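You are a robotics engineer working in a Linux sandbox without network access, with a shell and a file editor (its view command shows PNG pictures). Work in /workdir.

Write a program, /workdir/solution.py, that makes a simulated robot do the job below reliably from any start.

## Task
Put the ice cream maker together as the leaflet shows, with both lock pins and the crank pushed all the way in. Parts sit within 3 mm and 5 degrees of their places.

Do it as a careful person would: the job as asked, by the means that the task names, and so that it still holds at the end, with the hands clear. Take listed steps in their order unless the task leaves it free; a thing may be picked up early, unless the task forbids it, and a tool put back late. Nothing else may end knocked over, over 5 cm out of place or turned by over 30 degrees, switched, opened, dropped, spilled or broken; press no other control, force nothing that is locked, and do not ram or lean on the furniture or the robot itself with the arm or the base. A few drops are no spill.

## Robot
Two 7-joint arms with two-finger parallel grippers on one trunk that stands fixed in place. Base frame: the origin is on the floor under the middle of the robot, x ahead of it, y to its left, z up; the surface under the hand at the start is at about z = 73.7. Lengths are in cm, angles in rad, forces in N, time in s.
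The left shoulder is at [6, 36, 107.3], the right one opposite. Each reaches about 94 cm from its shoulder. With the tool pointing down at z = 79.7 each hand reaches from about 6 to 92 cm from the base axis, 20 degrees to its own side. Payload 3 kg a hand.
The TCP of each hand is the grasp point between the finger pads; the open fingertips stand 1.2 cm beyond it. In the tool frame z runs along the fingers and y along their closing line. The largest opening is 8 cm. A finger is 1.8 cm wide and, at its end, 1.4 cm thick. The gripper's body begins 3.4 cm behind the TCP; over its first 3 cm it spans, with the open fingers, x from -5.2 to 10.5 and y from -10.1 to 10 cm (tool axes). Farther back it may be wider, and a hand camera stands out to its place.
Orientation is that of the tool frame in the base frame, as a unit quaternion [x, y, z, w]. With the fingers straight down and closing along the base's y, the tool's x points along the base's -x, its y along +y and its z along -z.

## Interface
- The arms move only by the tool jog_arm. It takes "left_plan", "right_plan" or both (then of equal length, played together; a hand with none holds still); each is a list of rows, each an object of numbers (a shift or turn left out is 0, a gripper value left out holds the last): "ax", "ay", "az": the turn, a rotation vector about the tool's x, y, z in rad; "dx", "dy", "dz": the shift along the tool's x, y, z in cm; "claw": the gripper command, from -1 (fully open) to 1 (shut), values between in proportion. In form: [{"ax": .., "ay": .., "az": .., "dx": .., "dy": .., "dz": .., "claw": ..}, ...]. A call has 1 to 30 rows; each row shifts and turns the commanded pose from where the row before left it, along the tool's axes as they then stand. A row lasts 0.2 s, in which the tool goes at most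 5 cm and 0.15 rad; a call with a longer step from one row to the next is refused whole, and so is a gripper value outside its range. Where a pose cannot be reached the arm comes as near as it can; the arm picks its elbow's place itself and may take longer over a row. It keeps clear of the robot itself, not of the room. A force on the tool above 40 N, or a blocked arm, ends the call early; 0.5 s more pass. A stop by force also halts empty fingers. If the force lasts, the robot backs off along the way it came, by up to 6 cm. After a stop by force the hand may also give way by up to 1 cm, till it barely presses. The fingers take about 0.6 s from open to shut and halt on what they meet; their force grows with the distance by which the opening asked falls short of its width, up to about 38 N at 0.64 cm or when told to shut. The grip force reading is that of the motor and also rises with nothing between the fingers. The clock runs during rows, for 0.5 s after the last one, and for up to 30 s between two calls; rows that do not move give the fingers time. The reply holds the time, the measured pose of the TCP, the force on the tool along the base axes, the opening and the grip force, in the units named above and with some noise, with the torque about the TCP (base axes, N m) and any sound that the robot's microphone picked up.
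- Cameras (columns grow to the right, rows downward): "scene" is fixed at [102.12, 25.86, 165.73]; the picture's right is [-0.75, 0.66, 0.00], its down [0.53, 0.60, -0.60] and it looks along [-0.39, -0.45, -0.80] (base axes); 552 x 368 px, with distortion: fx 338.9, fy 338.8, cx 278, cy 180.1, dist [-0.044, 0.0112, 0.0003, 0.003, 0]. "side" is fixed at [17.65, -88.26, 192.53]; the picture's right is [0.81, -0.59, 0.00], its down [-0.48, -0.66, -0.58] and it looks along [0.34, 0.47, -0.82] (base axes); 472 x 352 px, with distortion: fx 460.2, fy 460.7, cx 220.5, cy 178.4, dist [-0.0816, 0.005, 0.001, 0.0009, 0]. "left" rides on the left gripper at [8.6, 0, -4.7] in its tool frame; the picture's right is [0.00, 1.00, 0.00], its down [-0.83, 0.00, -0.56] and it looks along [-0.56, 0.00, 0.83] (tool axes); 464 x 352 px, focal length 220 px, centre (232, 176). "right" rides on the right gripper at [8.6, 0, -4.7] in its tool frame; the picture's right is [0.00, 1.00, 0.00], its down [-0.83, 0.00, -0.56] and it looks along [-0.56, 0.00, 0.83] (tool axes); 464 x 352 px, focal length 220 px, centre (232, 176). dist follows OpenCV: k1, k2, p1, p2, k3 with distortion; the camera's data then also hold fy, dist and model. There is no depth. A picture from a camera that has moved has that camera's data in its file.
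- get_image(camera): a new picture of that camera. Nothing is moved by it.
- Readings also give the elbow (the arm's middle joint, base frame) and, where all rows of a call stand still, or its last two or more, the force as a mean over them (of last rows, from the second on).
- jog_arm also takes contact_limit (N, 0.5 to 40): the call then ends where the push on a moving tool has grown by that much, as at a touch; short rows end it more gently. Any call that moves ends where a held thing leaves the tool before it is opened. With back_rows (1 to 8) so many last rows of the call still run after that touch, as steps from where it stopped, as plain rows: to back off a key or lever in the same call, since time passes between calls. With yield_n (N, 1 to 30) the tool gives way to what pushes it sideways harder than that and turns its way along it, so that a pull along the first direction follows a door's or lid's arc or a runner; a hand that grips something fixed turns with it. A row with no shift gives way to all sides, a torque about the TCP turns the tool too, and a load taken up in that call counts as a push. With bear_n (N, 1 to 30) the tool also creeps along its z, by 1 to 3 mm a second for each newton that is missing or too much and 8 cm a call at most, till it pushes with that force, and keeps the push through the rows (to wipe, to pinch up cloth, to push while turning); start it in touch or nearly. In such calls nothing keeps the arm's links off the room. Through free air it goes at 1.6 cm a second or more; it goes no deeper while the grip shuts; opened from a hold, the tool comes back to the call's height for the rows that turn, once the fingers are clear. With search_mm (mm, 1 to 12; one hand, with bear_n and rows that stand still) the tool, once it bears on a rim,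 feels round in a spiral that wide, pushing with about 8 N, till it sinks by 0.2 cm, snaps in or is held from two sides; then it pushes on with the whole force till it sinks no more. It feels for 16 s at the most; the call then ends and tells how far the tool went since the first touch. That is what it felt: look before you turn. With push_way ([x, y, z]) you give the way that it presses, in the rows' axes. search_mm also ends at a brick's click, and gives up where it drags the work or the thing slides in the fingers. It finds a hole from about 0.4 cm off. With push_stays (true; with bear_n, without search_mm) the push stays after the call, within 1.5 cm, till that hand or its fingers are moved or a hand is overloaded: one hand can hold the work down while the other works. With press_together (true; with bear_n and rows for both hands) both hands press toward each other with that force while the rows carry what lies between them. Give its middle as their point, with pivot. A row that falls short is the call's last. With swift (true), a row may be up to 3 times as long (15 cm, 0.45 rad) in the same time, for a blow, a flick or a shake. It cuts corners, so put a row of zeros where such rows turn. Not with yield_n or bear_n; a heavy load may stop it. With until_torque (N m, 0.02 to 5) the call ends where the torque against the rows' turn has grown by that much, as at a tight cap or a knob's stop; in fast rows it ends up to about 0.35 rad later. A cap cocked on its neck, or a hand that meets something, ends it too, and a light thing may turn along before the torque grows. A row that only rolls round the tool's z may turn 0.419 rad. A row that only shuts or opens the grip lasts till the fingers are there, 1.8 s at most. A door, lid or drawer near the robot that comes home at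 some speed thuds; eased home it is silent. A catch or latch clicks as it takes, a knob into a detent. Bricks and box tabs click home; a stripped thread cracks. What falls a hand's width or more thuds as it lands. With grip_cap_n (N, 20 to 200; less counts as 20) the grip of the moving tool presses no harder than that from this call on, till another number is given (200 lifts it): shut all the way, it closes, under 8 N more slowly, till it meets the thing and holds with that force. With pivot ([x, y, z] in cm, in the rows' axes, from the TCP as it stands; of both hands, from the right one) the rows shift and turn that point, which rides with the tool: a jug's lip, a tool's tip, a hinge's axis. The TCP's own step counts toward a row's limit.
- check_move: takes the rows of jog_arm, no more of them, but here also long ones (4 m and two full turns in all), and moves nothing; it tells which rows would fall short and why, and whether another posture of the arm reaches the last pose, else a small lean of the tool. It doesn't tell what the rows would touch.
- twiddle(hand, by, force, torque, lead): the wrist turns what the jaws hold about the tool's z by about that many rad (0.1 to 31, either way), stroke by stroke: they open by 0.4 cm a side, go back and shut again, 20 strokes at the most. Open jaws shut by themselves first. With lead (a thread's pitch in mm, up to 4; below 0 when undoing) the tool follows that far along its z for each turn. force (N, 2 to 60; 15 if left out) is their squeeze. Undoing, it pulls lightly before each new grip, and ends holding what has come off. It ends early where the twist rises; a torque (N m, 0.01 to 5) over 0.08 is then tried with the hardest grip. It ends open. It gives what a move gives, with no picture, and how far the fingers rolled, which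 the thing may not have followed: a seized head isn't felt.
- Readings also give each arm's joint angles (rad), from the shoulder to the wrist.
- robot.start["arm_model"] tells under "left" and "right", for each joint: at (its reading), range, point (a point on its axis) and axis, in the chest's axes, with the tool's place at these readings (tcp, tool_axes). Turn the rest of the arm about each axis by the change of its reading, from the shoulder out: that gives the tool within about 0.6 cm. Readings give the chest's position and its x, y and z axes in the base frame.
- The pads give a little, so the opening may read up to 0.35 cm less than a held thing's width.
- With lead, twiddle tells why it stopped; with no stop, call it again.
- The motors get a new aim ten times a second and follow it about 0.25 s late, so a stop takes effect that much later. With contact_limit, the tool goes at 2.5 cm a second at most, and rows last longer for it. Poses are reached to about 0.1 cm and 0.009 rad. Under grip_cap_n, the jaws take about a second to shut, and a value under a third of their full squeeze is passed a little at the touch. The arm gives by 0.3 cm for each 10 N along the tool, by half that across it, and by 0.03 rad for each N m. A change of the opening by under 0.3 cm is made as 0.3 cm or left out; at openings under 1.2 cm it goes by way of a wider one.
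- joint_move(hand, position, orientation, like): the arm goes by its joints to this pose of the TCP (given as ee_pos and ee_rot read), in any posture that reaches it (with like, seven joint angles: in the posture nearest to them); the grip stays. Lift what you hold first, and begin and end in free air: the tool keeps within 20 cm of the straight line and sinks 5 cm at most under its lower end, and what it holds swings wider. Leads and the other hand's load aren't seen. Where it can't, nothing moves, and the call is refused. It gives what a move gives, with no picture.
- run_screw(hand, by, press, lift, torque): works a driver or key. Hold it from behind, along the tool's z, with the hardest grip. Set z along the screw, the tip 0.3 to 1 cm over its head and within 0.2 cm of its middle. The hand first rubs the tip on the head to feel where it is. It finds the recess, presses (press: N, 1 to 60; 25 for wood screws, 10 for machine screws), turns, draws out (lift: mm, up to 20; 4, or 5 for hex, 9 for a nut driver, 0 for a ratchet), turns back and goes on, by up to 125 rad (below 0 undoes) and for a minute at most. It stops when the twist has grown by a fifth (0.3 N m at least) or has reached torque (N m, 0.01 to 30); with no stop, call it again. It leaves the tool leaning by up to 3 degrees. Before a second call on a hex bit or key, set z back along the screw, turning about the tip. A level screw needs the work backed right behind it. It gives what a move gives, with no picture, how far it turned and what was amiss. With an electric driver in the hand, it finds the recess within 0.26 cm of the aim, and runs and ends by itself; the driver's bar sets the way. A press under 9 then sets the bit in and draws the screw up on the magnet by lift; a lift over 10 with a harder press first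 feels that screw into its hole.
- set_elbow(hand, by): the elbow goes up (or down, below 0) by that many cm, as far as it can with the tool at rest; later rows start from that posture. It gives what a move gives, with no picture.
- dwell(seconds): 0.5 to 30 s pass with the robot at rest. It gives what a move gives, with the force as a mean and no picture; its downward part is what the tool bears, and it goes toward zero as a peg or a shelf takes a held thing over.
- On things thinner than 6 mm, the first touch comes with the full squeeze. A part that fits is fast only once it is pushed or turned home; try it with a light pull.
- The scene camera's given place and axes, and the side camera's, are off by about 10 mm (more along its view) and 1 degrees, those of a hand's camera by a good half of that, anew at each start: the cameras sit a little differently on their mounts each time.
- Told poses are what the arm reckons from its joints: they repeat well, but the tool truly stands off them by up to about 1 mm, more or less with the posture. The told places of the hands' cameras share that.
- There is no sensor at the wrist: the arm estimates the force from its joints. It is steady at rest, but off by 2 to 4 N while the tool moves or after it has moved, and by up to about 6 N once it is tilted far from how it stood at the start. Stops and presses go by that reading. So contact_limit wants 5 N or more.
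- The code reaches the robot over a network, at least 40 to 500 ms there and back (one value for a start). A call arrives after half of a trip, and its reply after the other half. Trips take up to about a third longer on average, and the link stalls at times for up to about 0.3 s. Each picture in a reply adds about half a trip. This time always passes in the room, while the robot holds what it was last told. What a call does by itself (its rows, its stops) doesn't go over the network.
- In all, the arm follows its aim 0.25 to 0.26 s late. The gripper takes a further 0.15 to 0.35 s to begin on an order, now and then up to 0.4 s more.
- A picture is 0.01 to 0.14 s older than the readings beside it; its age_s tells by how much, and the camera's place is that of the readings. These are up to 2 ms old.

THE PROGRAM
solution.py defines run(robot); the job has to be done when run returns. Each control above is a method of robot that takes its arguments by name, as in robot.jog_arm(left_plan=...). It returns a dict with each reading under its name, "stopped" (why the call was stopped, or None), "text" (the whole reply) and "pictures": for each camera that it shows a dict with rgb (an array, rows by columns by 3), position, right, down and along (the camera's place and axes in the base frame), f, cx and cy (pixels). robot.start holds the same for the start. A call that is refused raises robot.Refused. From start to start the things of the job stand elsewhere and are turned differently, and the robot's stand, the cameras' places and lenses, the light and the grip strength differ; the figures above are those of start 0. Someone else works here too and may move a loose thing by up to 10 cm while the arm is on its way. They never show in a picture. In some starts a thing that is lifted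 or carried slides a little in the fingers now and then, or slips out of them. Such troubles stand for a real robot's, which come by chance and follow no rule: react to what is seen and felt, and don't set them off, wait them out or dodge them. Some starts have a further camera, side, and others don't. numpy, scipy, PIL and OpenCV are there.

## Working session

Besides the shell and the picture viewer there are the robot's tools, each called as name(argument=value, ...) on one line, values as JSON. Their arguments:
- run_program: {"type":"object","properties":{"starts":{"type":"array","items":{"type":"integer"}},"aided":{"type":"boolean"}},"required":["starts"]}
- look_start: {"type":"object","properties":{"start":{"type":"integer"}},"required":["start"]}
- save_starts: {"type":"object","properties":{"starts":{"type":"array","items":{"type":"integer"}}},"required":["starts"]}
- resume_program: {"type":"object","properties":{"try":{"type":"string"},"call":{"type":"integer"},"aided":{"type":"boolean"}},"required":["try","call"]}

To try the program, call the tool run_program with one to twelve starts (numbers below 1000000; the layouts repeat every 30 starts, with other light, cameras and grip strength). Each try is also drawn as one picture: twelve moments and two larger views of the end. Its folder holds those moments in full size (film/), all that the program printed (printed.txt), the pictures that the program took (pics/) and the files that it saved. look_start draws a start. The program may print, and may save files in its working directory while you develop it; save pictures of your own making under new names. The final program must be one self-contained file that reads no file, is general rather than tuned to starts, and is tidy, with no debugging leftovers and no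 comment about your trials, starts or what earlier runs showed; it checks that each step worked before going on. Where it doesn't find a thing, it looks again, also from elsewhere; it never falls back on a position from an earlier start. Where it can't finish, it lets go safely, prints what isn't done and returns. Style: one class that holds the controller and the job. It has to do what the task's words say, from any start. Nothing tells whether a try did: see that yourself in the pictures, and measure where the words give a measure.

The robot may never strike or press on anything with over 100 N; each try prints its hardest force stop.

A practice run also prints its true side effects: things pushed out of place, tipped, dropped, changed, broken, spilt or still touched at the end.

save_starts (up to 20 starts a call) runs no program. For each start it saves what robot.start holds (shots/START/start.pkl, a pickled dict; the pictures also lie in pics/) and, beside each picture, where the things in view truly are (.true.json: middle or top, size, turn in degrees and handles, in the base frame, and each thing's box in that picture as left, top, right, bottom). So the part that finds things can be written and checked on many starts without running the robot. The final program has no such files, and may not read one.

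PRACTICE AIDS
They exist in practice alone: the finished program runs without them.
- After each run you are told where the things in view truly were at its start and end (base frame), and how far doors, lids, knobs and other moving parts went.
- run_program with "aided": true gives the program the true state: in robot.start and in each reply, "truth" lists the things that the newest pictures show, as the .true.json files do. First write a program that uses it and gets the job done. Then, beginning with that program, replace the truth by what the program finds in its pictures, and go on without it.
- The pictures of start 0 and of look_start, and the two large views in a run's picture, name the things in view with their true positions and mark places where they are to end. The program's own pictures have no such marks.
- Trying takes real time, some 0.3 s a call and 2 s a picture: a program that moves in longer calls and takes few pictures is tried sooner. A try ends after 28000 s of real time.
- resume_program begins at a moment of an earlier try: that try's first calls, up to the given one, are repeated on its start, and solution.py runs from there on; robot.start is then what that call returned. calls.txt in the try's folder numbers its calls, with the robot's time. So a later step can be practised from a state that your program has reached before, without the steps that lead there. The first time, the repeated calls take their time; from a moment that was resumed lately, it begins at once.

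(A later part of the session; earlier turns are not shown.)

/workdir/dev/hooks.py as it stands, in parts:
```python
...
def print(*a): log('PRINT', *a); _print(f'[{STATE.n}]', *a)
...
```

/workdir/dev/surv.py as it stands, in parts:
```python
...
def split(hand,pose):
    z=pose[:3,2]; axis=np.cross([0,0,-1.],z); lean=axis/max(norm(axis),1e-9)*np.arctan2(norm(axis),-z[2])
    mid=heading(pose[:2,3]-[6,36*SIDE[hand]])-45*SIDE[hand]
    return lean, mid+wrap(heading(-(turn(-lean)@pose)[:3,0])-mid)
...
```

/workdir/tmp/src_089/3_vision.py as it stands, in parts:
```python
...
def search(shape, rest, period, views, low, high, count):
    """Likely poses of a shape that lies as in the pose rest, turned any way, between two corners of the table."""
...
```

```bash
cd /workdir; cat > tmp/r.py <<'E'
import glob,re,numpy as np
np.set_printoptions(suppress=True,precision=2)
def vec(s): return np.array(list(map(float,s.split())))
for f in sorted(glob.glob('/workdir/runs/0[678]*/log.txt')):
    if not re.search('/0(65|68|79|82|86|87)_',f): continue
    L=open(f).read().split('\n'); held=tub=None; part=None
    for i,l in enumerate(L):
        if 'ATTEMPT' in l: part=l.split()[2]
        if part!='frame': continue
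        if 'held frame' in l: held=l
        if 'refit' in l and ' tub ' in l: tub=l
        if 'grip frame' in l: grip=l
        if 'lower_in>feel ' in l:
            h=re.search(r'share (\S+) .*err \[(.*?)\] yaw (\S+) tilt (\S+) inhand \[(.*?)\]',held); t=re.search(r'err \[(.*?)\] yaw (\S+)',tub)
            if not h or not t: continue
            fr='feel_round' in L[i+1]; p=vec(re.search(r't \S+ \[(.*?)\]',l)[1])
            q=vec(re.search(r't \S+ \[(.*?)\]',L[i+1])[1])-p if fr else ''
            print(f[14:27],'FR' if fr else '  ',h[1],vec(h[2])-vec(t[1]),'dyaw %.1f'%(float(h[3])-float(t[2])),h[4],vec(h[5]),q,L[i+2][6:40] if fr else '')
E
python3 tmp/r.py | sort -k2,2
```

```text
065_start421/    0.53 [0.05 0.03 0.05] dyaw -0.2 0.4/0 [ 0.49 -0.04  3.4 ]  
086_start445/    0.57 [0.09 0.04 0.1 ] dyaw -0.5 1.7/1 [-0.    0.05  3.33]  
087_start453/    0.57 [0.01 0.   0.07] dyaw 0.9 0.9/1 [ 0.02 -0.07  3.46]  
065_start427/    0.58 [0.08 0.08 0.05] dyaw -0.9 0.2/1 [-1.03 -0.18  3.09]  
086_start444/    0.60 [-0.04  0.03 -0.02] dyaw -0.5 1.1/1 [0.56 0.03 3.37]  
065_start423/    0.61 [ 0.08 -0.15  0.11] dyaw 1.9 2.0/1 [-0.01  0.01  3.44]  
086_start448/    0.61 [0.12 0.09 0.07] dyaw -0.1 0.3/2 [-1.57 -0.16  2.95]  
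087_start458/    0.61 [0.12 0.02 0.09] dyaw 0.6 0.4/2 [ 1.06 -0.11  3.35]  
065_start426/    0.62 [-0.03  0.16 -0.06] dyaw -0.7 0.5/1 [ 1.22 -0.12  3.18]  
068_start433/    0.62 [-0.02  0.06  0.05] dyaw 0.5 0.2/1 [-1.16 -0.15  3.17]  
068_start435/    0.62 [0.02 0.02 0.01] dyaw 0.4 0.3/2 [-1.54 -0.15  2.93]  
079_start438/    0.62 [ 0.05 -0.02 -0.06] dyaw -0.2 0.7/1 [-2.12  0.05  2.55]  
068_start434/    0.63 [0.01 0.03 0.04] dyaw 0.3 1.3/2 [0.09 0.03 3.44]  
086_start451/    0.63 [-0.12  0.14  0.02] dyaw -0.2 0.7/1 [ 1.1  -0.02  3.15]  
079_start440/    0.64 [ 0.04 -0.06  0.04] dyaw 1.0 0.7/0 [ 0.52 -0.    3.38]  
079_start443/    0.64 [-0.    0.07  0.04] dyaw 0.1 1.1/2 [-0.64 -0.02  3.48]  
079_start439/    0.65 [ 0.04 -0.03  0.02] dyaw 1.0 0.4/0 [ 0.65 -0.01  3.34]  
079_start436/    0.66 [-0.01 -0.08  0.13] dyaw -0.3 1.0/1 [ 0.12 -0.2   3.61]  
086_start447/    0.66 [-0.1   0.01 -0.04] dyaw -0.6 0.4/0 [-0.05 -0.05  3.34]  
082_start1023    0.70 [-0.04  0.02  0.01] dyaw 0.3 0.2/1 [0.05 0.01 3.39]  
086_start450/    0.70 [-0.1  -0.12  0.05] dyaw -0.9 0.7/1 [ 0.01 -0.01  3.49]  
065_start420/ FR 0.68 [ 0.05 -0.01  0.01] dyaw -1.0 0.5/0 [-0.   -0.01  3.32] [ 0.03 -0.14 -1.1 ]   release short 0.08
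065_start422/ FR 0.59 [ 0.02 -0.05 -0.04] dyaw 1.2 2.1/0 [ 0.03 -0.07  3.53] [-0.17 -0.01 -2.15]   release short 0.10
065_start424/ FR 0.56 [ 0.04  0.1  -0.04] dyaw 0.7 0.3/1 [1.21 0.05 3.11] [-0.05 -0.08 -1.79]   release short 0.05
065_start425/ FR 0.63 [-0.14  0.01  0.04] dyaw -0.4 0.4/1 [ 1.16 -0.    3.16] [ 0.05  0.15 -1.66]   release short 0.07
068_start428/ FR 0.61 [ 0.08 -0.05  0.06] dyaw -0.3 0.2/1 [1.18 0.05 3.23] [ 0.02  0.12 -1.27]   release short 0.01
068_start429/ FR 0.62 [-0.07 -0.05 -0.02] dyaw -1.0 0.2/1 [1.21 0.04 3.13] [-0.19  0.06 -2.04]   release short 0.21
068_start431/ FR 0.67 [ 0.04 -0.02 -0.06] dyaw -0.7 0.4/1 [ 0.59 -0.01  3.41] [-0.14  0.07 -1.06]   release short -0.04
068_start432/ FR 0.65 [-0.05  0.    0.09] dyaw 1.2 2.8/1 [ 1.13 -0.03  3.17] [-0.38 -0.25 -0.14]   release short 0.23
079_start437/ FR 0.68 [-0.33  0.13  0.19] dyaw 0.2 0.5/0 [ 1.63 -0.02  2.96] [-0.58 -0.47 -1.06]   release short 0.30
079_start441/ FR 0.62 [-0.02 -0.04  0.02] dyaw 0.6 1.0/0 [ 0.73 -0.05  3.29] [ 0.06 -0.03 -1.41]   release short 0.12
079_start442/ FR 0.67 [0.12 0.04 0.01] dyaw -0.2 0.4/0 [-0.04  0.02  3.44] [-0.07  0.03 -1.29]   release short 0.05
082_start1021 FR 0.64 [ 0.01 -0.08  0.08] dyaw 0.8 0.3/1 [0.61 0.02 3.32] [-0.02 -0.03 -1.66]   release short 0.09
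086_start446/ FR 0.61 [-0.11 -0.21  0.07] dyaw -0.3 0.8/1 [0.08 0.11 3.46] [-0.06  0.   -2.06]   release short 0.02
086_start449/ FR 0.58 [0.16 0.12 0.17] dyaw -2.1 0.2/2 [-0.04 -0.13  5.91] [ 0.    0.31 -1.05]   release short 0.15
087_start452/ FR 0.65 [-0.1  -0.06  0.2 ] dyaw -0.2 0.5/1 [-0.01  0.01  3.38] [-0.82 -0.26 -1.98]   release short 0.21
087_start454/ FR 0.65 [ 0.1   0.02 -0.02] dyaw 0.0 0.5/1 [ 1.02 -0.02  3.35] [-0.03  0.12 -0.91]   release short 0.01
087_start455/ FR 0.68 [-0.12  0.09  0.07] dyaw -1.2 0.4/1 [ 1.13 -0.03  3.22] [ 0.01  0.09 -1.61]   release short -0.05
087_start456/ FR 0.36 [ 0.19 -0.11 -0.06] dyaw 3.1 5.2/6 [2.19 0.   2.93] [ 0.24 -0.13 -1.21] PRINT frame: the frame does not go
087_start456/ FR 0.55 [-0.13  0.07 -0.04] dyaw -0.7 0.4/1 [ 0.63 -0.04  3.23] [-0.01  0.07 -1.5 ]   release short 0.09
087_start457/ FR 0.61 [0.07 0.13 0.13] dyaw -0.4 0.3/2 [-1.11 -0.14  3.17] [-0.16  0.13 -0.93]   release short 0.23
087_start459/ FR 0.65 [-0.15  0.14  0.08] dyaw -0.7 0.9/1 [1.66 0.07 2.95] [-0.06  0.06 -1.66]   release short 0.04
```

```bash
cd /workdir; python3 - <<'E'
import cv2,numpy as np
rows=[]
for s,ns in ((1028,(265,272,294)),(1031,(299,308,332)),(1032,(239,247,271))):
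    r=[]
    for n in ns:
        im=cv2.imread(f'runs/089_start{s}/pics/{n}_right.png'); cv2.putText(im,f'{s}:{n}',(3,14),0,0.5,(0,255,255),1); r.append(im)
    rows.append(np.hstack(r))
cv2.imwrite('tmp/a.png',np.vstack(rows))
E
for s in 1028 1031 1032; do grep -B5 dwell runs/089_start$s/calls.txt | tr '\n' ';'; echo; done
```

```text
162 377.8 s jog_arm;163 383.1 s jog_arm;164 383.6 s get_image;165 386.0 s jog_arm;166 386.4 s get_image;167 388.6 s dwell;--;236 531.6 s get_image;237 533.4 s jog_arm;238 534.7 s jog_arm;239 537.4 s jog_arm;240 543.5 s jog_arm;241 545.4 s dwell;--;452 1023.4 s jog_arm;453 1026.1 s jog_arm;454 1026.6 s get_image;455 1030.1 s jog_arm;456 1030.5 s get_image;457 1062.3 s dwell;
166 360.2 s get_image;167 361.4 s jog_arm;168 365.1 s jog_arm;169 367.2 s jog_arm;170 369.0 s jog_arm;171 370.8 s dwell;--;233 497.6 s get_image;234 499.1 s jog_arm;235 504.4 s jog_arm;236 505.8 s jog_arm;237 507.5 s jog_arm;238 509.3 s dwell;--;272 575.5 s jog_arm;273 576.4 s jog_arm;274 577.4 s jog_arm;275 579.4 s jog_arm;276 584.5 s jog_arm;277 586.3 s dwell;--;495 1027.4 s jog_arm;496 1029.4 s jog_arm;497 1029.6 s get_image;498 1032.8 s jog_arm;499 1033.2 s get_image;500 1065.1 s dwell;
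217 401.4 s jog_arm;218 402.2 s jog_arm;219 403.0 s jog_arm;220 405.5 s jog_arm;221 408.9 s jog_arm;222 410.5 s dwell;--;408 759.2 s jog_arm;409 765.8 s jog_arm;410 765.9 s get_image;411 769.1 s jog_arm;412 769.1 s get_image;413 800.7 s dwell;
```

View /workdir/tmp/a.png

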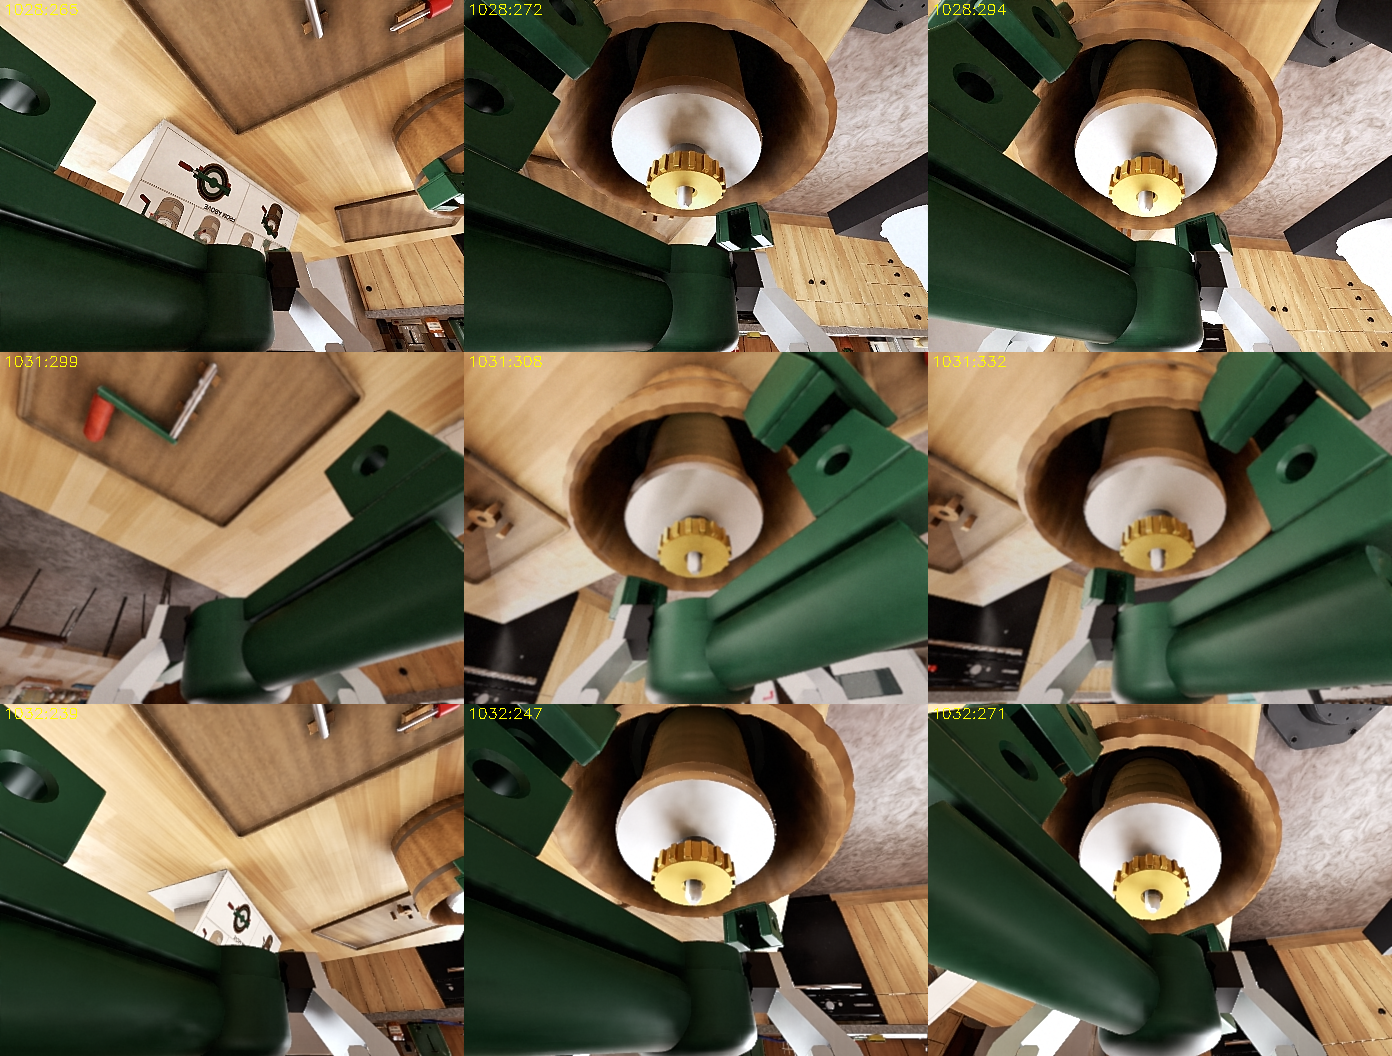

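```bash
cd /workdir && md5sum solution.py tmp/solution_089.py && wc solution.py && ls src dev && python3 -c "import ast;ast.parse(open('solution.py').read())"
```

```text
2e478c9954b59af42b4c4b8e6fc866c4  solution.py
2e478c9954b59af42b4c4b8e6fc866c4  tmp/solution_089.py
 1662 11031 90780 solution.py
dev:
askew.py
ba.py
base0.py
base1.py
blur.py
build.sh
cam.py
dims.py
dims2.py
dims3.py
drag.py
drop.py
ed.py
exp1.py
exp2.py
exp3.py
fr.py
fr2.py
fr3.py
fr4.py
fr5.py
frstat.py
geartest.py
geo.py
hc.py
heldpin.py
heldset.py
heldtest.py
hooks.py
hv.py
jobs.py
label.py
lg.sh
lib.py
map.py
margins.py
meas.py
miss.py
mont.py
mounts.py
pads.py
pinset.py
pintilt.py
pinz.py
pinz2.py
pinz3.py
plan.py
resume.py
rival.py
shares.py
sharp.py
show.py
slides.py
surv.py
survset.py
tr.py
tubtest.py

src:
1_geometry.py
2_shapes.py
3_vision.py
4_parts.py
5_job.py
```

run_program(starts=[1034,1035,1036,1037,1041,1053])

```text
start 1034: the program ran to its end; ended at 925 s after 412 calls; force stops 0; side effects: none; picture: runs/090_start1034/film.png
truly, at the start (base frame, cm): ice cream tub middle [82.9, 0.3, 81.3], turned -121.0 degrees; cream can middle [72.1, 37.1, 79.7], turned -83.0 degrees; dasher middle [69.4, 23.6, 81.4], turned -96.0 degrees; can cover middle [85.1, 34.0, 75.6], turned -96.0 degrees; drive gear middle [83.9, 22.1, 74.9], turned -96.0 degrees; gear frame middle [78.0, -34.9, 77.2], turned -77.0 degrees; lock pin middle [62.8, -25.9, 75.1], turned -91.0 degrees; lock pin middle [62.8, -31.9, 75.1], turned -91.0 degrees; hand crank middle [67.6, -36.7, 75.3], turned -91.0 degrees; gear tray middle [71.4, -34.5, 74.5], turned -91.0 degrees; can tray middle [77.6, 29.3, 75.2], turned -96.0 degrees
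truly, at the end (base frame, cm): ice cream tub middle [65.7, 1.4, 81.3], turned -44.0 degrees; cream can middle [65.7, 1.3, 80.3], turned -66.0 degrees; dasher middle [65.7, 1.3, 82.4], turned -134.0 degrees; can cover middle [65.7, 1.3, 86.2], turned 156.0 degrees; drive gear middle [65.7, 1.3, 88.0], turned -141.0 degrees; gear frame middle [65.6, 1.5, 89.4], turned -44.0 degrees; lock pin middle [70.9, -4.8, 87.7], turned -44.0 degrees; lock pin middle [59.2, 6.4, 87.7], turned -43.0 degrees; hand crank middle [72.6, -5.0, 87.1], turned -44.0 degrees
dasher: the dasher slipped out of the fingers

start 1035: the program ran to its end; ended at 849 s after 432 calls; force stops 0; side effects: none; picture: runs/090_start1035/film.png
truly, at the start (base frame, cm): ice cream tub middle [80.6, 0.2, 81.3], turned 80.0 degrees; cream can middle [66.4, 35.1, 79.7], turned 5.0 degrees; dasher middle [64.6, 25.9, 81.4], turned -86.0 degrees; can cover middle [80.9, 38.0, 75.6], turned -54.0 degrees; drive gear middle [79.1, 27.0, 74.9], turned -86.0 degrees; gear frame middle [85.4, -33.8, 77.2], turned -87.0 degrees; lock pin middle [71.6, -19.1, 75.1], turned -101.0 degrees; lock pin middle [70.4, -25.0, 75.1], turned -101.0 degrees; hand crank middle [74.2, -30.6, 75.3], turned -101.0 degrees; can tray middle [71.7, 33.0, 75.1], turned -86.0 degrees; gear tray middle [78.5, -29.1, 74.5], turned -101.0 degrees
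truly, at the end (base frame, cm): ice cream tub middle [64.6, 2.0, 81.3], turned -61.0 degrees; cream can middle [64.7, 2.0, 80.3], turned 36.0 degrees; dasher middle [64.6, 2.0, 82.4], turned -151.0 degrees; can cover middle [64.6, 2.0, 86.2], turned 156.0 degrees; drive gear middle [64.5, 1.9, 88.0], turned -145.0 degrees; gear frame middle [64.6, 2.1, 89.4], turned -61.0 degrees; lock pin middle [67.7, -5.5, 87.7], turned -61.0 degrees; lock pin middle [59.8, 8.6, 87.7], turned -60.0 degrees; hand crank middle [69.2, -6.3, 87.0], turned -60.0 degrees

start 1036: the program ran to its end; ended at 828 s after 392 calls; force stops 0; side effects: none; picture: runs/090_start1036/film.png
truly, at the start (base frame, cm): ice cream tub middle [77.0, 17.7, 81.9], turned -45.0 degrees; cream can middle [55.7, 51.8, 80.3], turned -75.0 degrees; dasher middle [58.3, 39.6, 82.0], turned -75.0 degrees; can cover middle [67.4, 55.9, 76.1], turned 21.0 degrees; drive gear middle [72.4, 43.2, 75.5], turned -75.0 degrees; gear frame middle [83.2, -23.1, 77.5], turned -103.0 degrees; lock pin middle [65.4, -6.2, 75.7], turned -85.0 degrees; lock pin middle [65.9, -12.2, 75.7], turned -85.0 degrees; hand crank middle [71.2, -16.5, 75.9], turned -85.0 degrees; can tray middle [64.0, 47.8, 75.7], turned -75.0 degrees
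truly, at the end (base frame, cm): ice cream tub middle [60.3, 14.0, 81.9], turned -46.0 degrees; cream can middle [60.4, 14.0, 80.9], turned -90.0 degrees; dasher middle [60.3, 14.0, 83.0], turned -136.0 degrees; can cover middle [60.3, 13.9, 86.7], turned 3.0 degrees; drive gear middle [60.3, 13.9, 88.6], turned -91.0 degrees; gear frame middle [60.2, 14.1, 90.0], turned -46.0 degrees; lock pin middle [65.2, 7.6, 88.2], turned -46.0 degrees; lock pin middle [53.9, 19.2, 88.2], turned -45.0 degrees; hand crank middle [66.9, 7.4, 87.5], turned -46.0 degrees

start 1037: the program ran to its end; ended at 1000 s after 471 calls; force stops 0; side effects: none; picture: runs/090_start1037/film.png
truly, at the start (base frame, cm): ice cream tub middle [81.4, 8.0, 81.9], turned 41.0 degrees; cream can middle [64.8, 46.6, 80.3], turned -5.0 degrees; dasher middle [68.0, 32.7, 82.0], turned -72.0 degrees; can cover middle [79.1, 51.2, 76.1], turned 78.0 degrees; drive gear middle [81.8, 37.2, 75.5], turned -72.0 degrees; gear frame middle [89.6, -21.1, 77.8], turned 91.0 degrees; lock pin middle [75.3, -12.9, 75.7], turned -91.0 degrees; lock pin middle [75.2, -18.9, 75.7], turned -91.0 degrees; hand crank middle [80.0, -23.7, 75.9], turned -91.0 degrees; can tray middle [73.1, 41.2, 75.7], turned -72.0 degrees
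truly, at the end (base frame, cm): ice cream tub middle [69.0, 7.2, 81.9], turned -47.0 degrees; cream can middle [69.0, 7.3, 80.9], turned -20.0 degrees; dasher middle [69.0, 7.2, 83.0], turned -138.0 degrees; can cover middle [69.0, 7.2, 86.7], turned 30.0 degrees; drive gear middle [69.0, 7.2, 88.6], turned -113.0 degrees; gear frame middle [68.9, 7.2, 90.0], turned -47.0 degrees; lock pin middle [73.8, 0.6, 88.3], turned -47.0 degrees; lock pin middle [62.8, 12.6, 88.3], turned -47.0 degrees; hand crank middle [75.3, 0.2, 87.6], turned -47.0 degrees

start 1041: the program ran to its end; ended at 789 s after 400 calls; force stops 0; side effects: none; picture: runs/090_start1041/film.png
truly, at the start (base frame, cm): ice cream tub middle [79.8, 6.6, 80.9], turned -65.0 degrees; cream can middle [77.3, 48.7, 79.3], turned -49.0 degrees; dasher middle [76.0, 33.5, 81.0], turned -101.0 degrees; can cover middle [90.2, 43.3, 75.1], turned 179.0 degrees; drive gear middle [90.2, 30.8, 74.5], turned -101.0 degrees; gear frame middle [83.2, -27.3, 76.8], turned -94.0 degrees; lock pin middle [66.6, -17.6, 74.7], turned -94.0 degrees; lock pin middle [66.2, -23.6, 74.7], turned -94.0 degrees; hand crank middle [70.7, -28.7, 74.9], turned -94.0 degrees; gear tray middle [74.7, -26.7, 74.0], turned -94.0 degrees
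truly, at the end (base frame, cm): ice cream tub middle [69.7, 5.9, 80.9], turned -48.0 degrees; cream can middle [69.7, 5.9, 79.9], turned -64.0 degrees; dasher middle [69.6, 6.0, 82.0], turned -138.0 degrees; can cover middle [69.6, 6.0, 85.7], turned 162.0 degrees; drive gear middle [69.6, 5.9, 87.6], turned -30.0 degrees; gear frame middle [69.7, 6.0, 89.0], turned -48.0 degrees; lock pin middle [74.4, -0.7, 87.3], turned -49.0 degrees; lock pin middle [63.6, 11.4, 87.3], turned -47.0 degrees; hand crank middle [76.0, -1.1, 86.6], turned -49.0 degrees

start 1053: the program ran to its end; ended at 927 s after 434 calls; force stops 0; side effects: none; picture: runs/090_start1053/film.png
truly, at the start (base frame, cm): ice cream tub middle [79.1, -10.1, 81.8], turned 63.0 degrees; cream can middle [77.7, 28.5, 80.2], turned -97.0 degrees; dasher middle [75.6, 16.2, 81.9], turned -97.0 degrees; can cover middle [88.2, 25.0, 76.0], turned 173.0 degrees; drive gear middle [90.0, 14.4, 75.4], turned -97.0 degrees; gear frame middle [76.6, -48.9, 77.4], turned 94.0 degrees; lock pin middle [64.4, -27.2, 75.6], turned -104.0 degrees; lock pin middle [62.9, -33.1, 75.6], turned -104.0 degrees; hand crank middle [66.5, -38.9, 75.8], turned -104.0 degrees; gear tray middle [70.8, -37.6, 74.9], turned -104.0 degrees
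truly, at the end (base frame, cm): ice cream tub middle [68.8, -1.4, 81.8], turned -41.0 degrees; cream can middle [68.9, -1.5, 80.8], turned -63.0 degrees; dasher middle [68.8, -1.5, 82.9], turned -124.0 degrees; can cover middle [68.8, -1.5, 86.6], turned 118.0 degrees; drive gear middle [68.7, -1.5, 88.5], turned -58.0 degrees; gear frame middle [68.8, -1.4, 89.9], turned -41.0 degrees; lock pin middle [74.3, -7.4, 88.1], turned -41.0 degrees; lock pin middle [62.1, 3.2, 88.2], turned -40.0 degrees; hand crank middle [76.0, -7.5, 87.5], turned -41.0 degrees
cover: the cover is no longer where it was
```

```bash
cd /workdir && cat dev/meas.py && python3 dev/meas.py <<EOF
1034 65.7 1.4 81.3 -44 70.9 -4.8 87.7 59.2 6.4 87.7 72.6 -5.0 87.1
1035 64.6 2.0 81.3 -61 67.7 -5.5 87.7 59.8 8.6 87.7 69.2 -6.3 87.0
1036 60.3 14.0 81.9 -46 65.2 7.6 88.2 53.9 19.2 88.2 66.9 7.4 87.5
1037 69.0 7.2 81.9 -47 73.8 0.6 88.3 62.8 12.6 88.3 75.3 0.2 87.6
1041 69.7 5.9 80.9 -48 74.4 -0.7 87.3 63.6 11.4 87.3 76.0 -1.1 86.6
1053 68.8 -1.4 81.8 -41 74.3 -7.4 88.1 62.1 3.2 88.2 76.0 -7.5 87.5
EOF
for s in 1034 1035 1036 1037 1041 1053; do echo == $s; cat runs/090_start$s/printed.txt | cut -c1-200; done
```

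```text
# rows: start, tub x y z yaw, pin1 xyz, pin2 xyz, crank xyz
import sys,numpy as np
for l in sys.stdin:
    v=list(map(float,l.split())); t=np.array(v[1:4]); a=np.radians(v[4]); R=np.array([[np.cos(a),np.sin(a),0],[-np.sin(a),np.cos(a),0],[0,0,1]])
    e=(np.reshape(v[5:],(3,3))-t)@R.T-[[8.1,-0.9,6.4],[-8.1,-0.9,6.4],[9.42,0,5.7]]
    print(int(v[0]),np.linalg.norm(e,axis=1).round(2))
1034 [0.07 0.05 0.21]
1035 [0.04 0.1  0.07]
1036 [0.14 0.16 0.21]
1037 [0.09 0.09 0.17]
1041 [0.06 0.08 0.  ]
1053 [0.1  0.04 0.12]
== 1034
dasher: the dasher slipped out of the fingers
== 1035
== 1036
== 1037
== 1041
== 1053
cover: the cover is no longer where it was
```

View /workdir/runs/090_start1034/film.png

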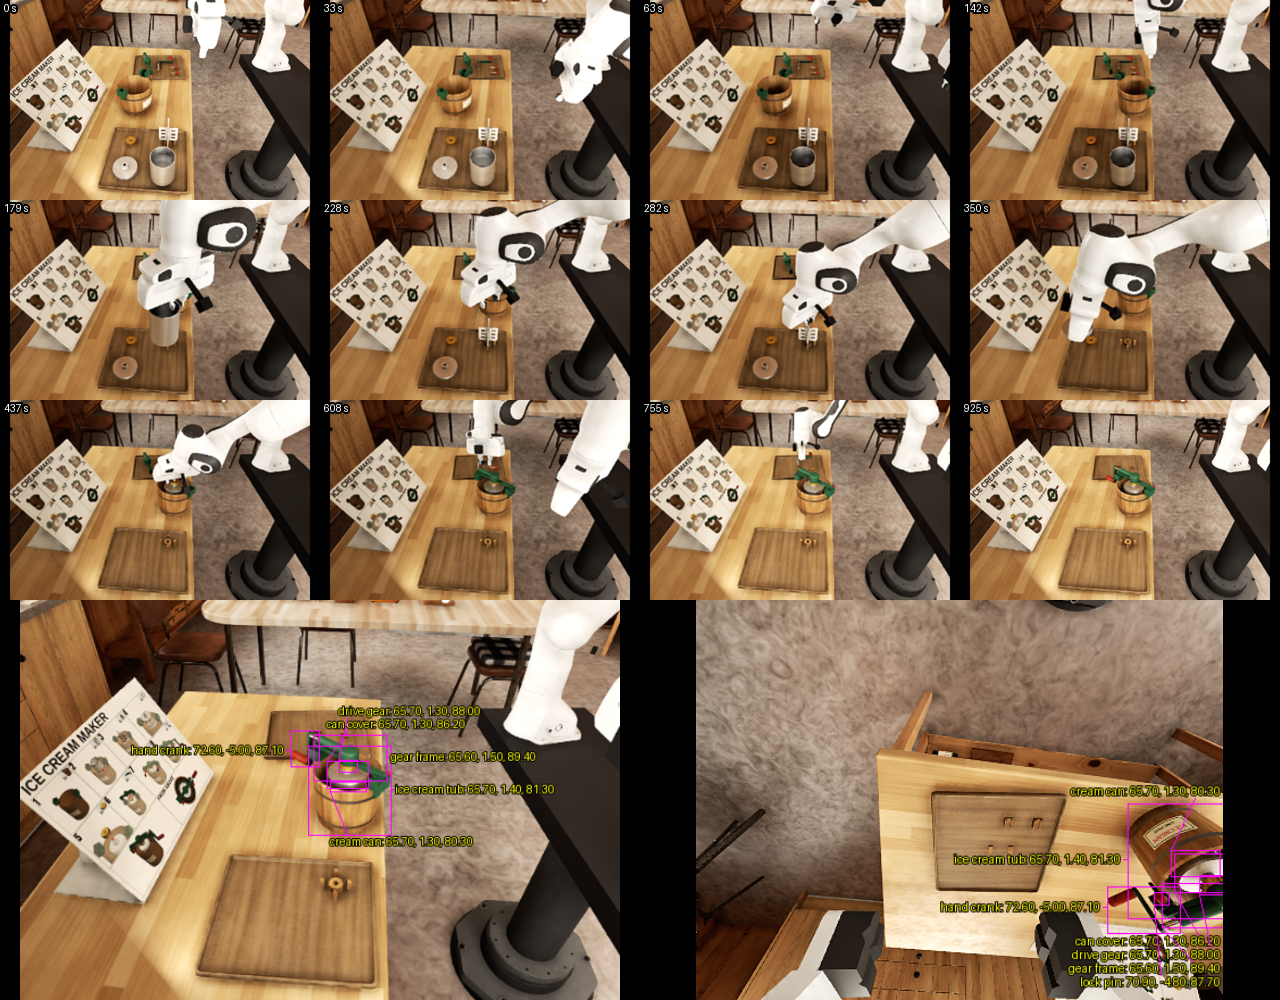

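```bash
cd /workdir && md5sum solution.py && grep -nE "open\(|truth|pickle|imwrite|imread|\.save|np\.load|TODO|debug|trial|start [0-9]" solution.py; grep -nE "^(class|def|import|from) " solution.py | head -60; for d in runs/*_start10[1-5][0-9]; do echo "== $d"; cut -c1-160 $d/printed.txt | head -20; done
```

```text
2e478c9954b59af42b4c4b8e6fc866c4  solution.py
370:                trials = dice.multivariate_normal(change, inv(np.eye(6) + 2 * stiffness / pixels ** 2), 250)
371:                trials[0] = change
372:                cells = np.round((slope @ trials.T + width) * 2).astype(int).clip(0, len(offsets) - 1)
374:                change = trials[np.argmax(merit - 0.004 * ((prior + trials) ** 2).sum(1))]
9:from contextlib import suppress
10:from itertools import combinations, islice, product
11:from types import SimpleNamespace
13:import cv2
14:import numpy as np
15:from numpy.linalg import inv, norm
16:from scipy.cluster.hierarchy import fclusterdata
17:from scipy.ndimage import gaussian_filter1d, maximum_filter
18:from scipy.optimize import least_squares
19:from scipy.spatial import ConvexHull, cKDTree
20:from scipy.spatial.transform import Rotation
25:def shift(x=0.0, y=0.0, z=0.0):
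31:def turn(vector):
37:def rx(angle):
41:def ry(angle):
45:def rz(angle):
49:def rotvec(pose):
53:def transform(pose, points):
57:def unit(vectors):
61:def wrap(angle):
65:def heading(vector):
69:def between(a, b):
73:def inside(cloud, spots):
79:def ramp(value, zero, one):
94:def solid(outline, profile, colour, pose=SAME):
100:def arc(radius, angles):
104:def lathe(profile, colour, pose=SAME, sides=24):
108:def rod(radius, start, end, colour, pose=SAME, bevels=(0.0, 0.0)):
114:def prism(outline, start, end, colour, pose=SAME):
119:def box(xs, ys, zs, colour, pose=SAME):
123:def shape_of(solids, spacing, grain=0.0):
155:def tray_solids():
160:def tub_solids():
173:def dasher_solids():
182:def frame_solids():
192:def crank_solids():
225:def smoothed(rgb):
234:def make_view(picture, tool, opening, correction):
245:def shrunk(view, factor):
253:def project(view, points):
258:def in_picture(view, pixels, margin=3):
262:def sample(image, pixels, mode=cv2.INTER_LINEAR):
266:def open_mask(view):
274:def tints(rgb):
284:def first_hits(triangles, points):
295:def visible_marks(shape, pose, eye, blind):
316:def measure_edges(shape, pose, view, blind, offsets):
345:def fit(shape, pose, views, axes, spread, blind=(), reach=8):
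387:def plan_layer(views, masks, grid, height):
403:def search(shape, rest, period, views, low, high, count):
438:def label_evidence(view, tub):
449:def match_features(views):
465:def find_tcp(views, mount):
472:def calibrate(views):
522:def box_distance(boxes, points):
527:def pointing(yaw=0, pitch=0):
532:def tip_drop(pitch):
537:def looking(point, yaw, slant, distance, roll=0):
542:def touching(point, yaw, pitches, swings=(0,)):
548:def grips(poses, width, opening, cost=0.0):
== runs/080_start1014
cover: the cover is no longer where it was
== runs/080_start1015
== runs/080_start1016
pin 2: the pin 2 slipped out of the fingers
== runs/080_start1017
== runs/080_start1018
== runs/080_start1019
== runs/081_start1020
== runs/081_start1021
dasher: the dasher slipped out of the fingers
dasher: no hand could get at the dasher
crank: the fingers met something on the way to the crank
Stopped: the crank could not be fitted. Not done: crank
== runs/081_start1022
== runs/081_start1023
can: the tub is no longer where it was
can: the can slipped out of the fingers
pin 1: the pin 1 slipped out of the fingers
pin 1: no hand could get at the pin 1
pin 1: no hand could get at the pin 1
pin 1: the fingers met something on the way to the pin 1
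pin 1: no hand could get at the pin 1
pin 1: no hand could get at the pin 1
pin 1: no hand could get at the pin 1
pin 1: no hand could get at the pin 1
pin 1: no hand could get at the pin 1
pin 1: no hand could get at the pin 1
Stopped: the pin 1 could not be fitted. Not done: pin 1, pin 2, crank
== runs/081_start1024
frame: the frame slipped out of the fingers
== runs/081_start1025
== runs/082_start1021
[381] crank: the fingers met something on the way to the crank
END can [0. -0.1 -1. ] 0; das [0. -0.1 1.1] 0; cov [0. -0.1 4.9] 0; gea [0.1 -0.1 6.7] 0; fra [-0.1 0.1 8.1] 0; pin [8. -0.9 6.4] 15; pin [-8.2 -0.9 6.4] 10; cr
cpu 213 pics 148 done 8 MB 403
== runs/082_start1023
[162] cover: the cover slipped out of the fingers
END can [0.1 0.1 -1. ] 0; das [0.1 -0.1 1.1] 0; cov [0.1 -0.  4.8] 0; gea [0.1 -0.1 6.7] 0; fra [-0.  0.  8.1] 0; pin [8.1 -0.8 6.4] 19; pin [-8.1 -1.  6.4] 6; 
cpu 198 pics 120 done 8 MB 397
== runs/083_start1021
[237] [8.09 9.87 1.97] 180
[243] AT [8.  9.1 1.9] 0; [2.  9.1 1.8] 0
[248] no hand could get at the pin 1
[256] no hand could get at the pin 1
[264] no hand could get at the pin 1
[273] no hand could get at the pin 1
[281] no hand could get at the pin 1
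[289] no hand could get at the pin 1
cpu 15 pics 12 done 4 MB 153
== runs/084_start1021
[254] [8.09 9.87 1.97] 180
[270] picked [-1.46 -0.01  0.93] False
[277] AT [ 2.8 12.3  1.8] 17; [2.  9.  1.8] 13
[298] picked [-0.66 -0.01  1.05] True
[328] picked [-1.42  0.01  0.92] False
[337] AT [ 7.7 12.3  1.9] 11; [2.1 9.1 1.8] 14
[354] the fingers did not get the pin 1
[373] the fingers did not get the pin 1
[391] the fingers met something on the way to the pin 1
[411] picked [-0.12 -0.03  1.15] True
[440] picked [-1.37  0.01  0.87] False
[448] AT [ 3.1 12.1  1.8] 3; [2.2 9.  1.8] 15
[469] picked [-1.39 -0.01  1.17] True
[497] picked [-1.39 -0.03  0.93] False
[504] AT [6.2 7.4 1.9] 10; [1.8 8.7 1.8] 14
[514] the pin 1 is no longer where it was
[534] the fingers did not get the pin 1
[555] the fingers met something on the way to the pin 1
[571] the fingers met something on the way to the pin 1
[587] the fingers met something on the way to the pin 1
== runs/085_start1021
[270] picked [-1.38 -0.    0.94] False
[277] AT [ 6.8 13.2  1.4] 23; [2.1 9.  1.4] 1
[298] picked [-0.23 -0.87  1.16] True
[326] picked [-1.31 -0.03  1.12] False
[332] AT [11.4 10.3  1.4] 11; [2.1 9.  1.4] 0
[354] picked [-1.02 -0.04  1.7 ] True
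[382] picked [-1.32  0.02  0.94] False
[390] AT [11.6 11.2  1.5] 11; [2.1 9.  1.4] 1
[412] picked [-1.23 -0.01  1.38] True
[440] picked [-1.35  0.03  0.93] False
[448] AT [6.2 7.2 1.4] 34; [2.1 9.  1.4] 0
[464] the fingers met something on the way to the pin 1
[482] the fingers met something on the way to the pin 1
[498] the fingers met something on the way to the pin 1
[518] picked [-0.44  0.82  1.04] True
[545] picked [-1.38  0.    1.  ] False
cpu 64 pics 69 done 5 MB 176
== runs/089_start1026
== runs/089_start1027
== runs/089_start1028
gear: the gear is no longer where it was
frame: the frame does not go in
== runs/089_start1029
can: the tub is no longer where it was
== runs/089_start1030
== runs/089_start1031
gear: the left arm was stopped: stopped in row 5 (left hand): the held thing left the tool; the commanded pose is now the measured one
frame: the frame does not go in
== runs/089_start1032
frame: the frame does not go in
== runs/089_start1033
== runs/090_start1034
dasher: the dasher slipped out of the fingers
== runs/090_start1035
== runs/090_start1036
== runs/090_start1037
== runs/090_start1041
== runs/090_start1053
cover: the cover is no longer where it was
```

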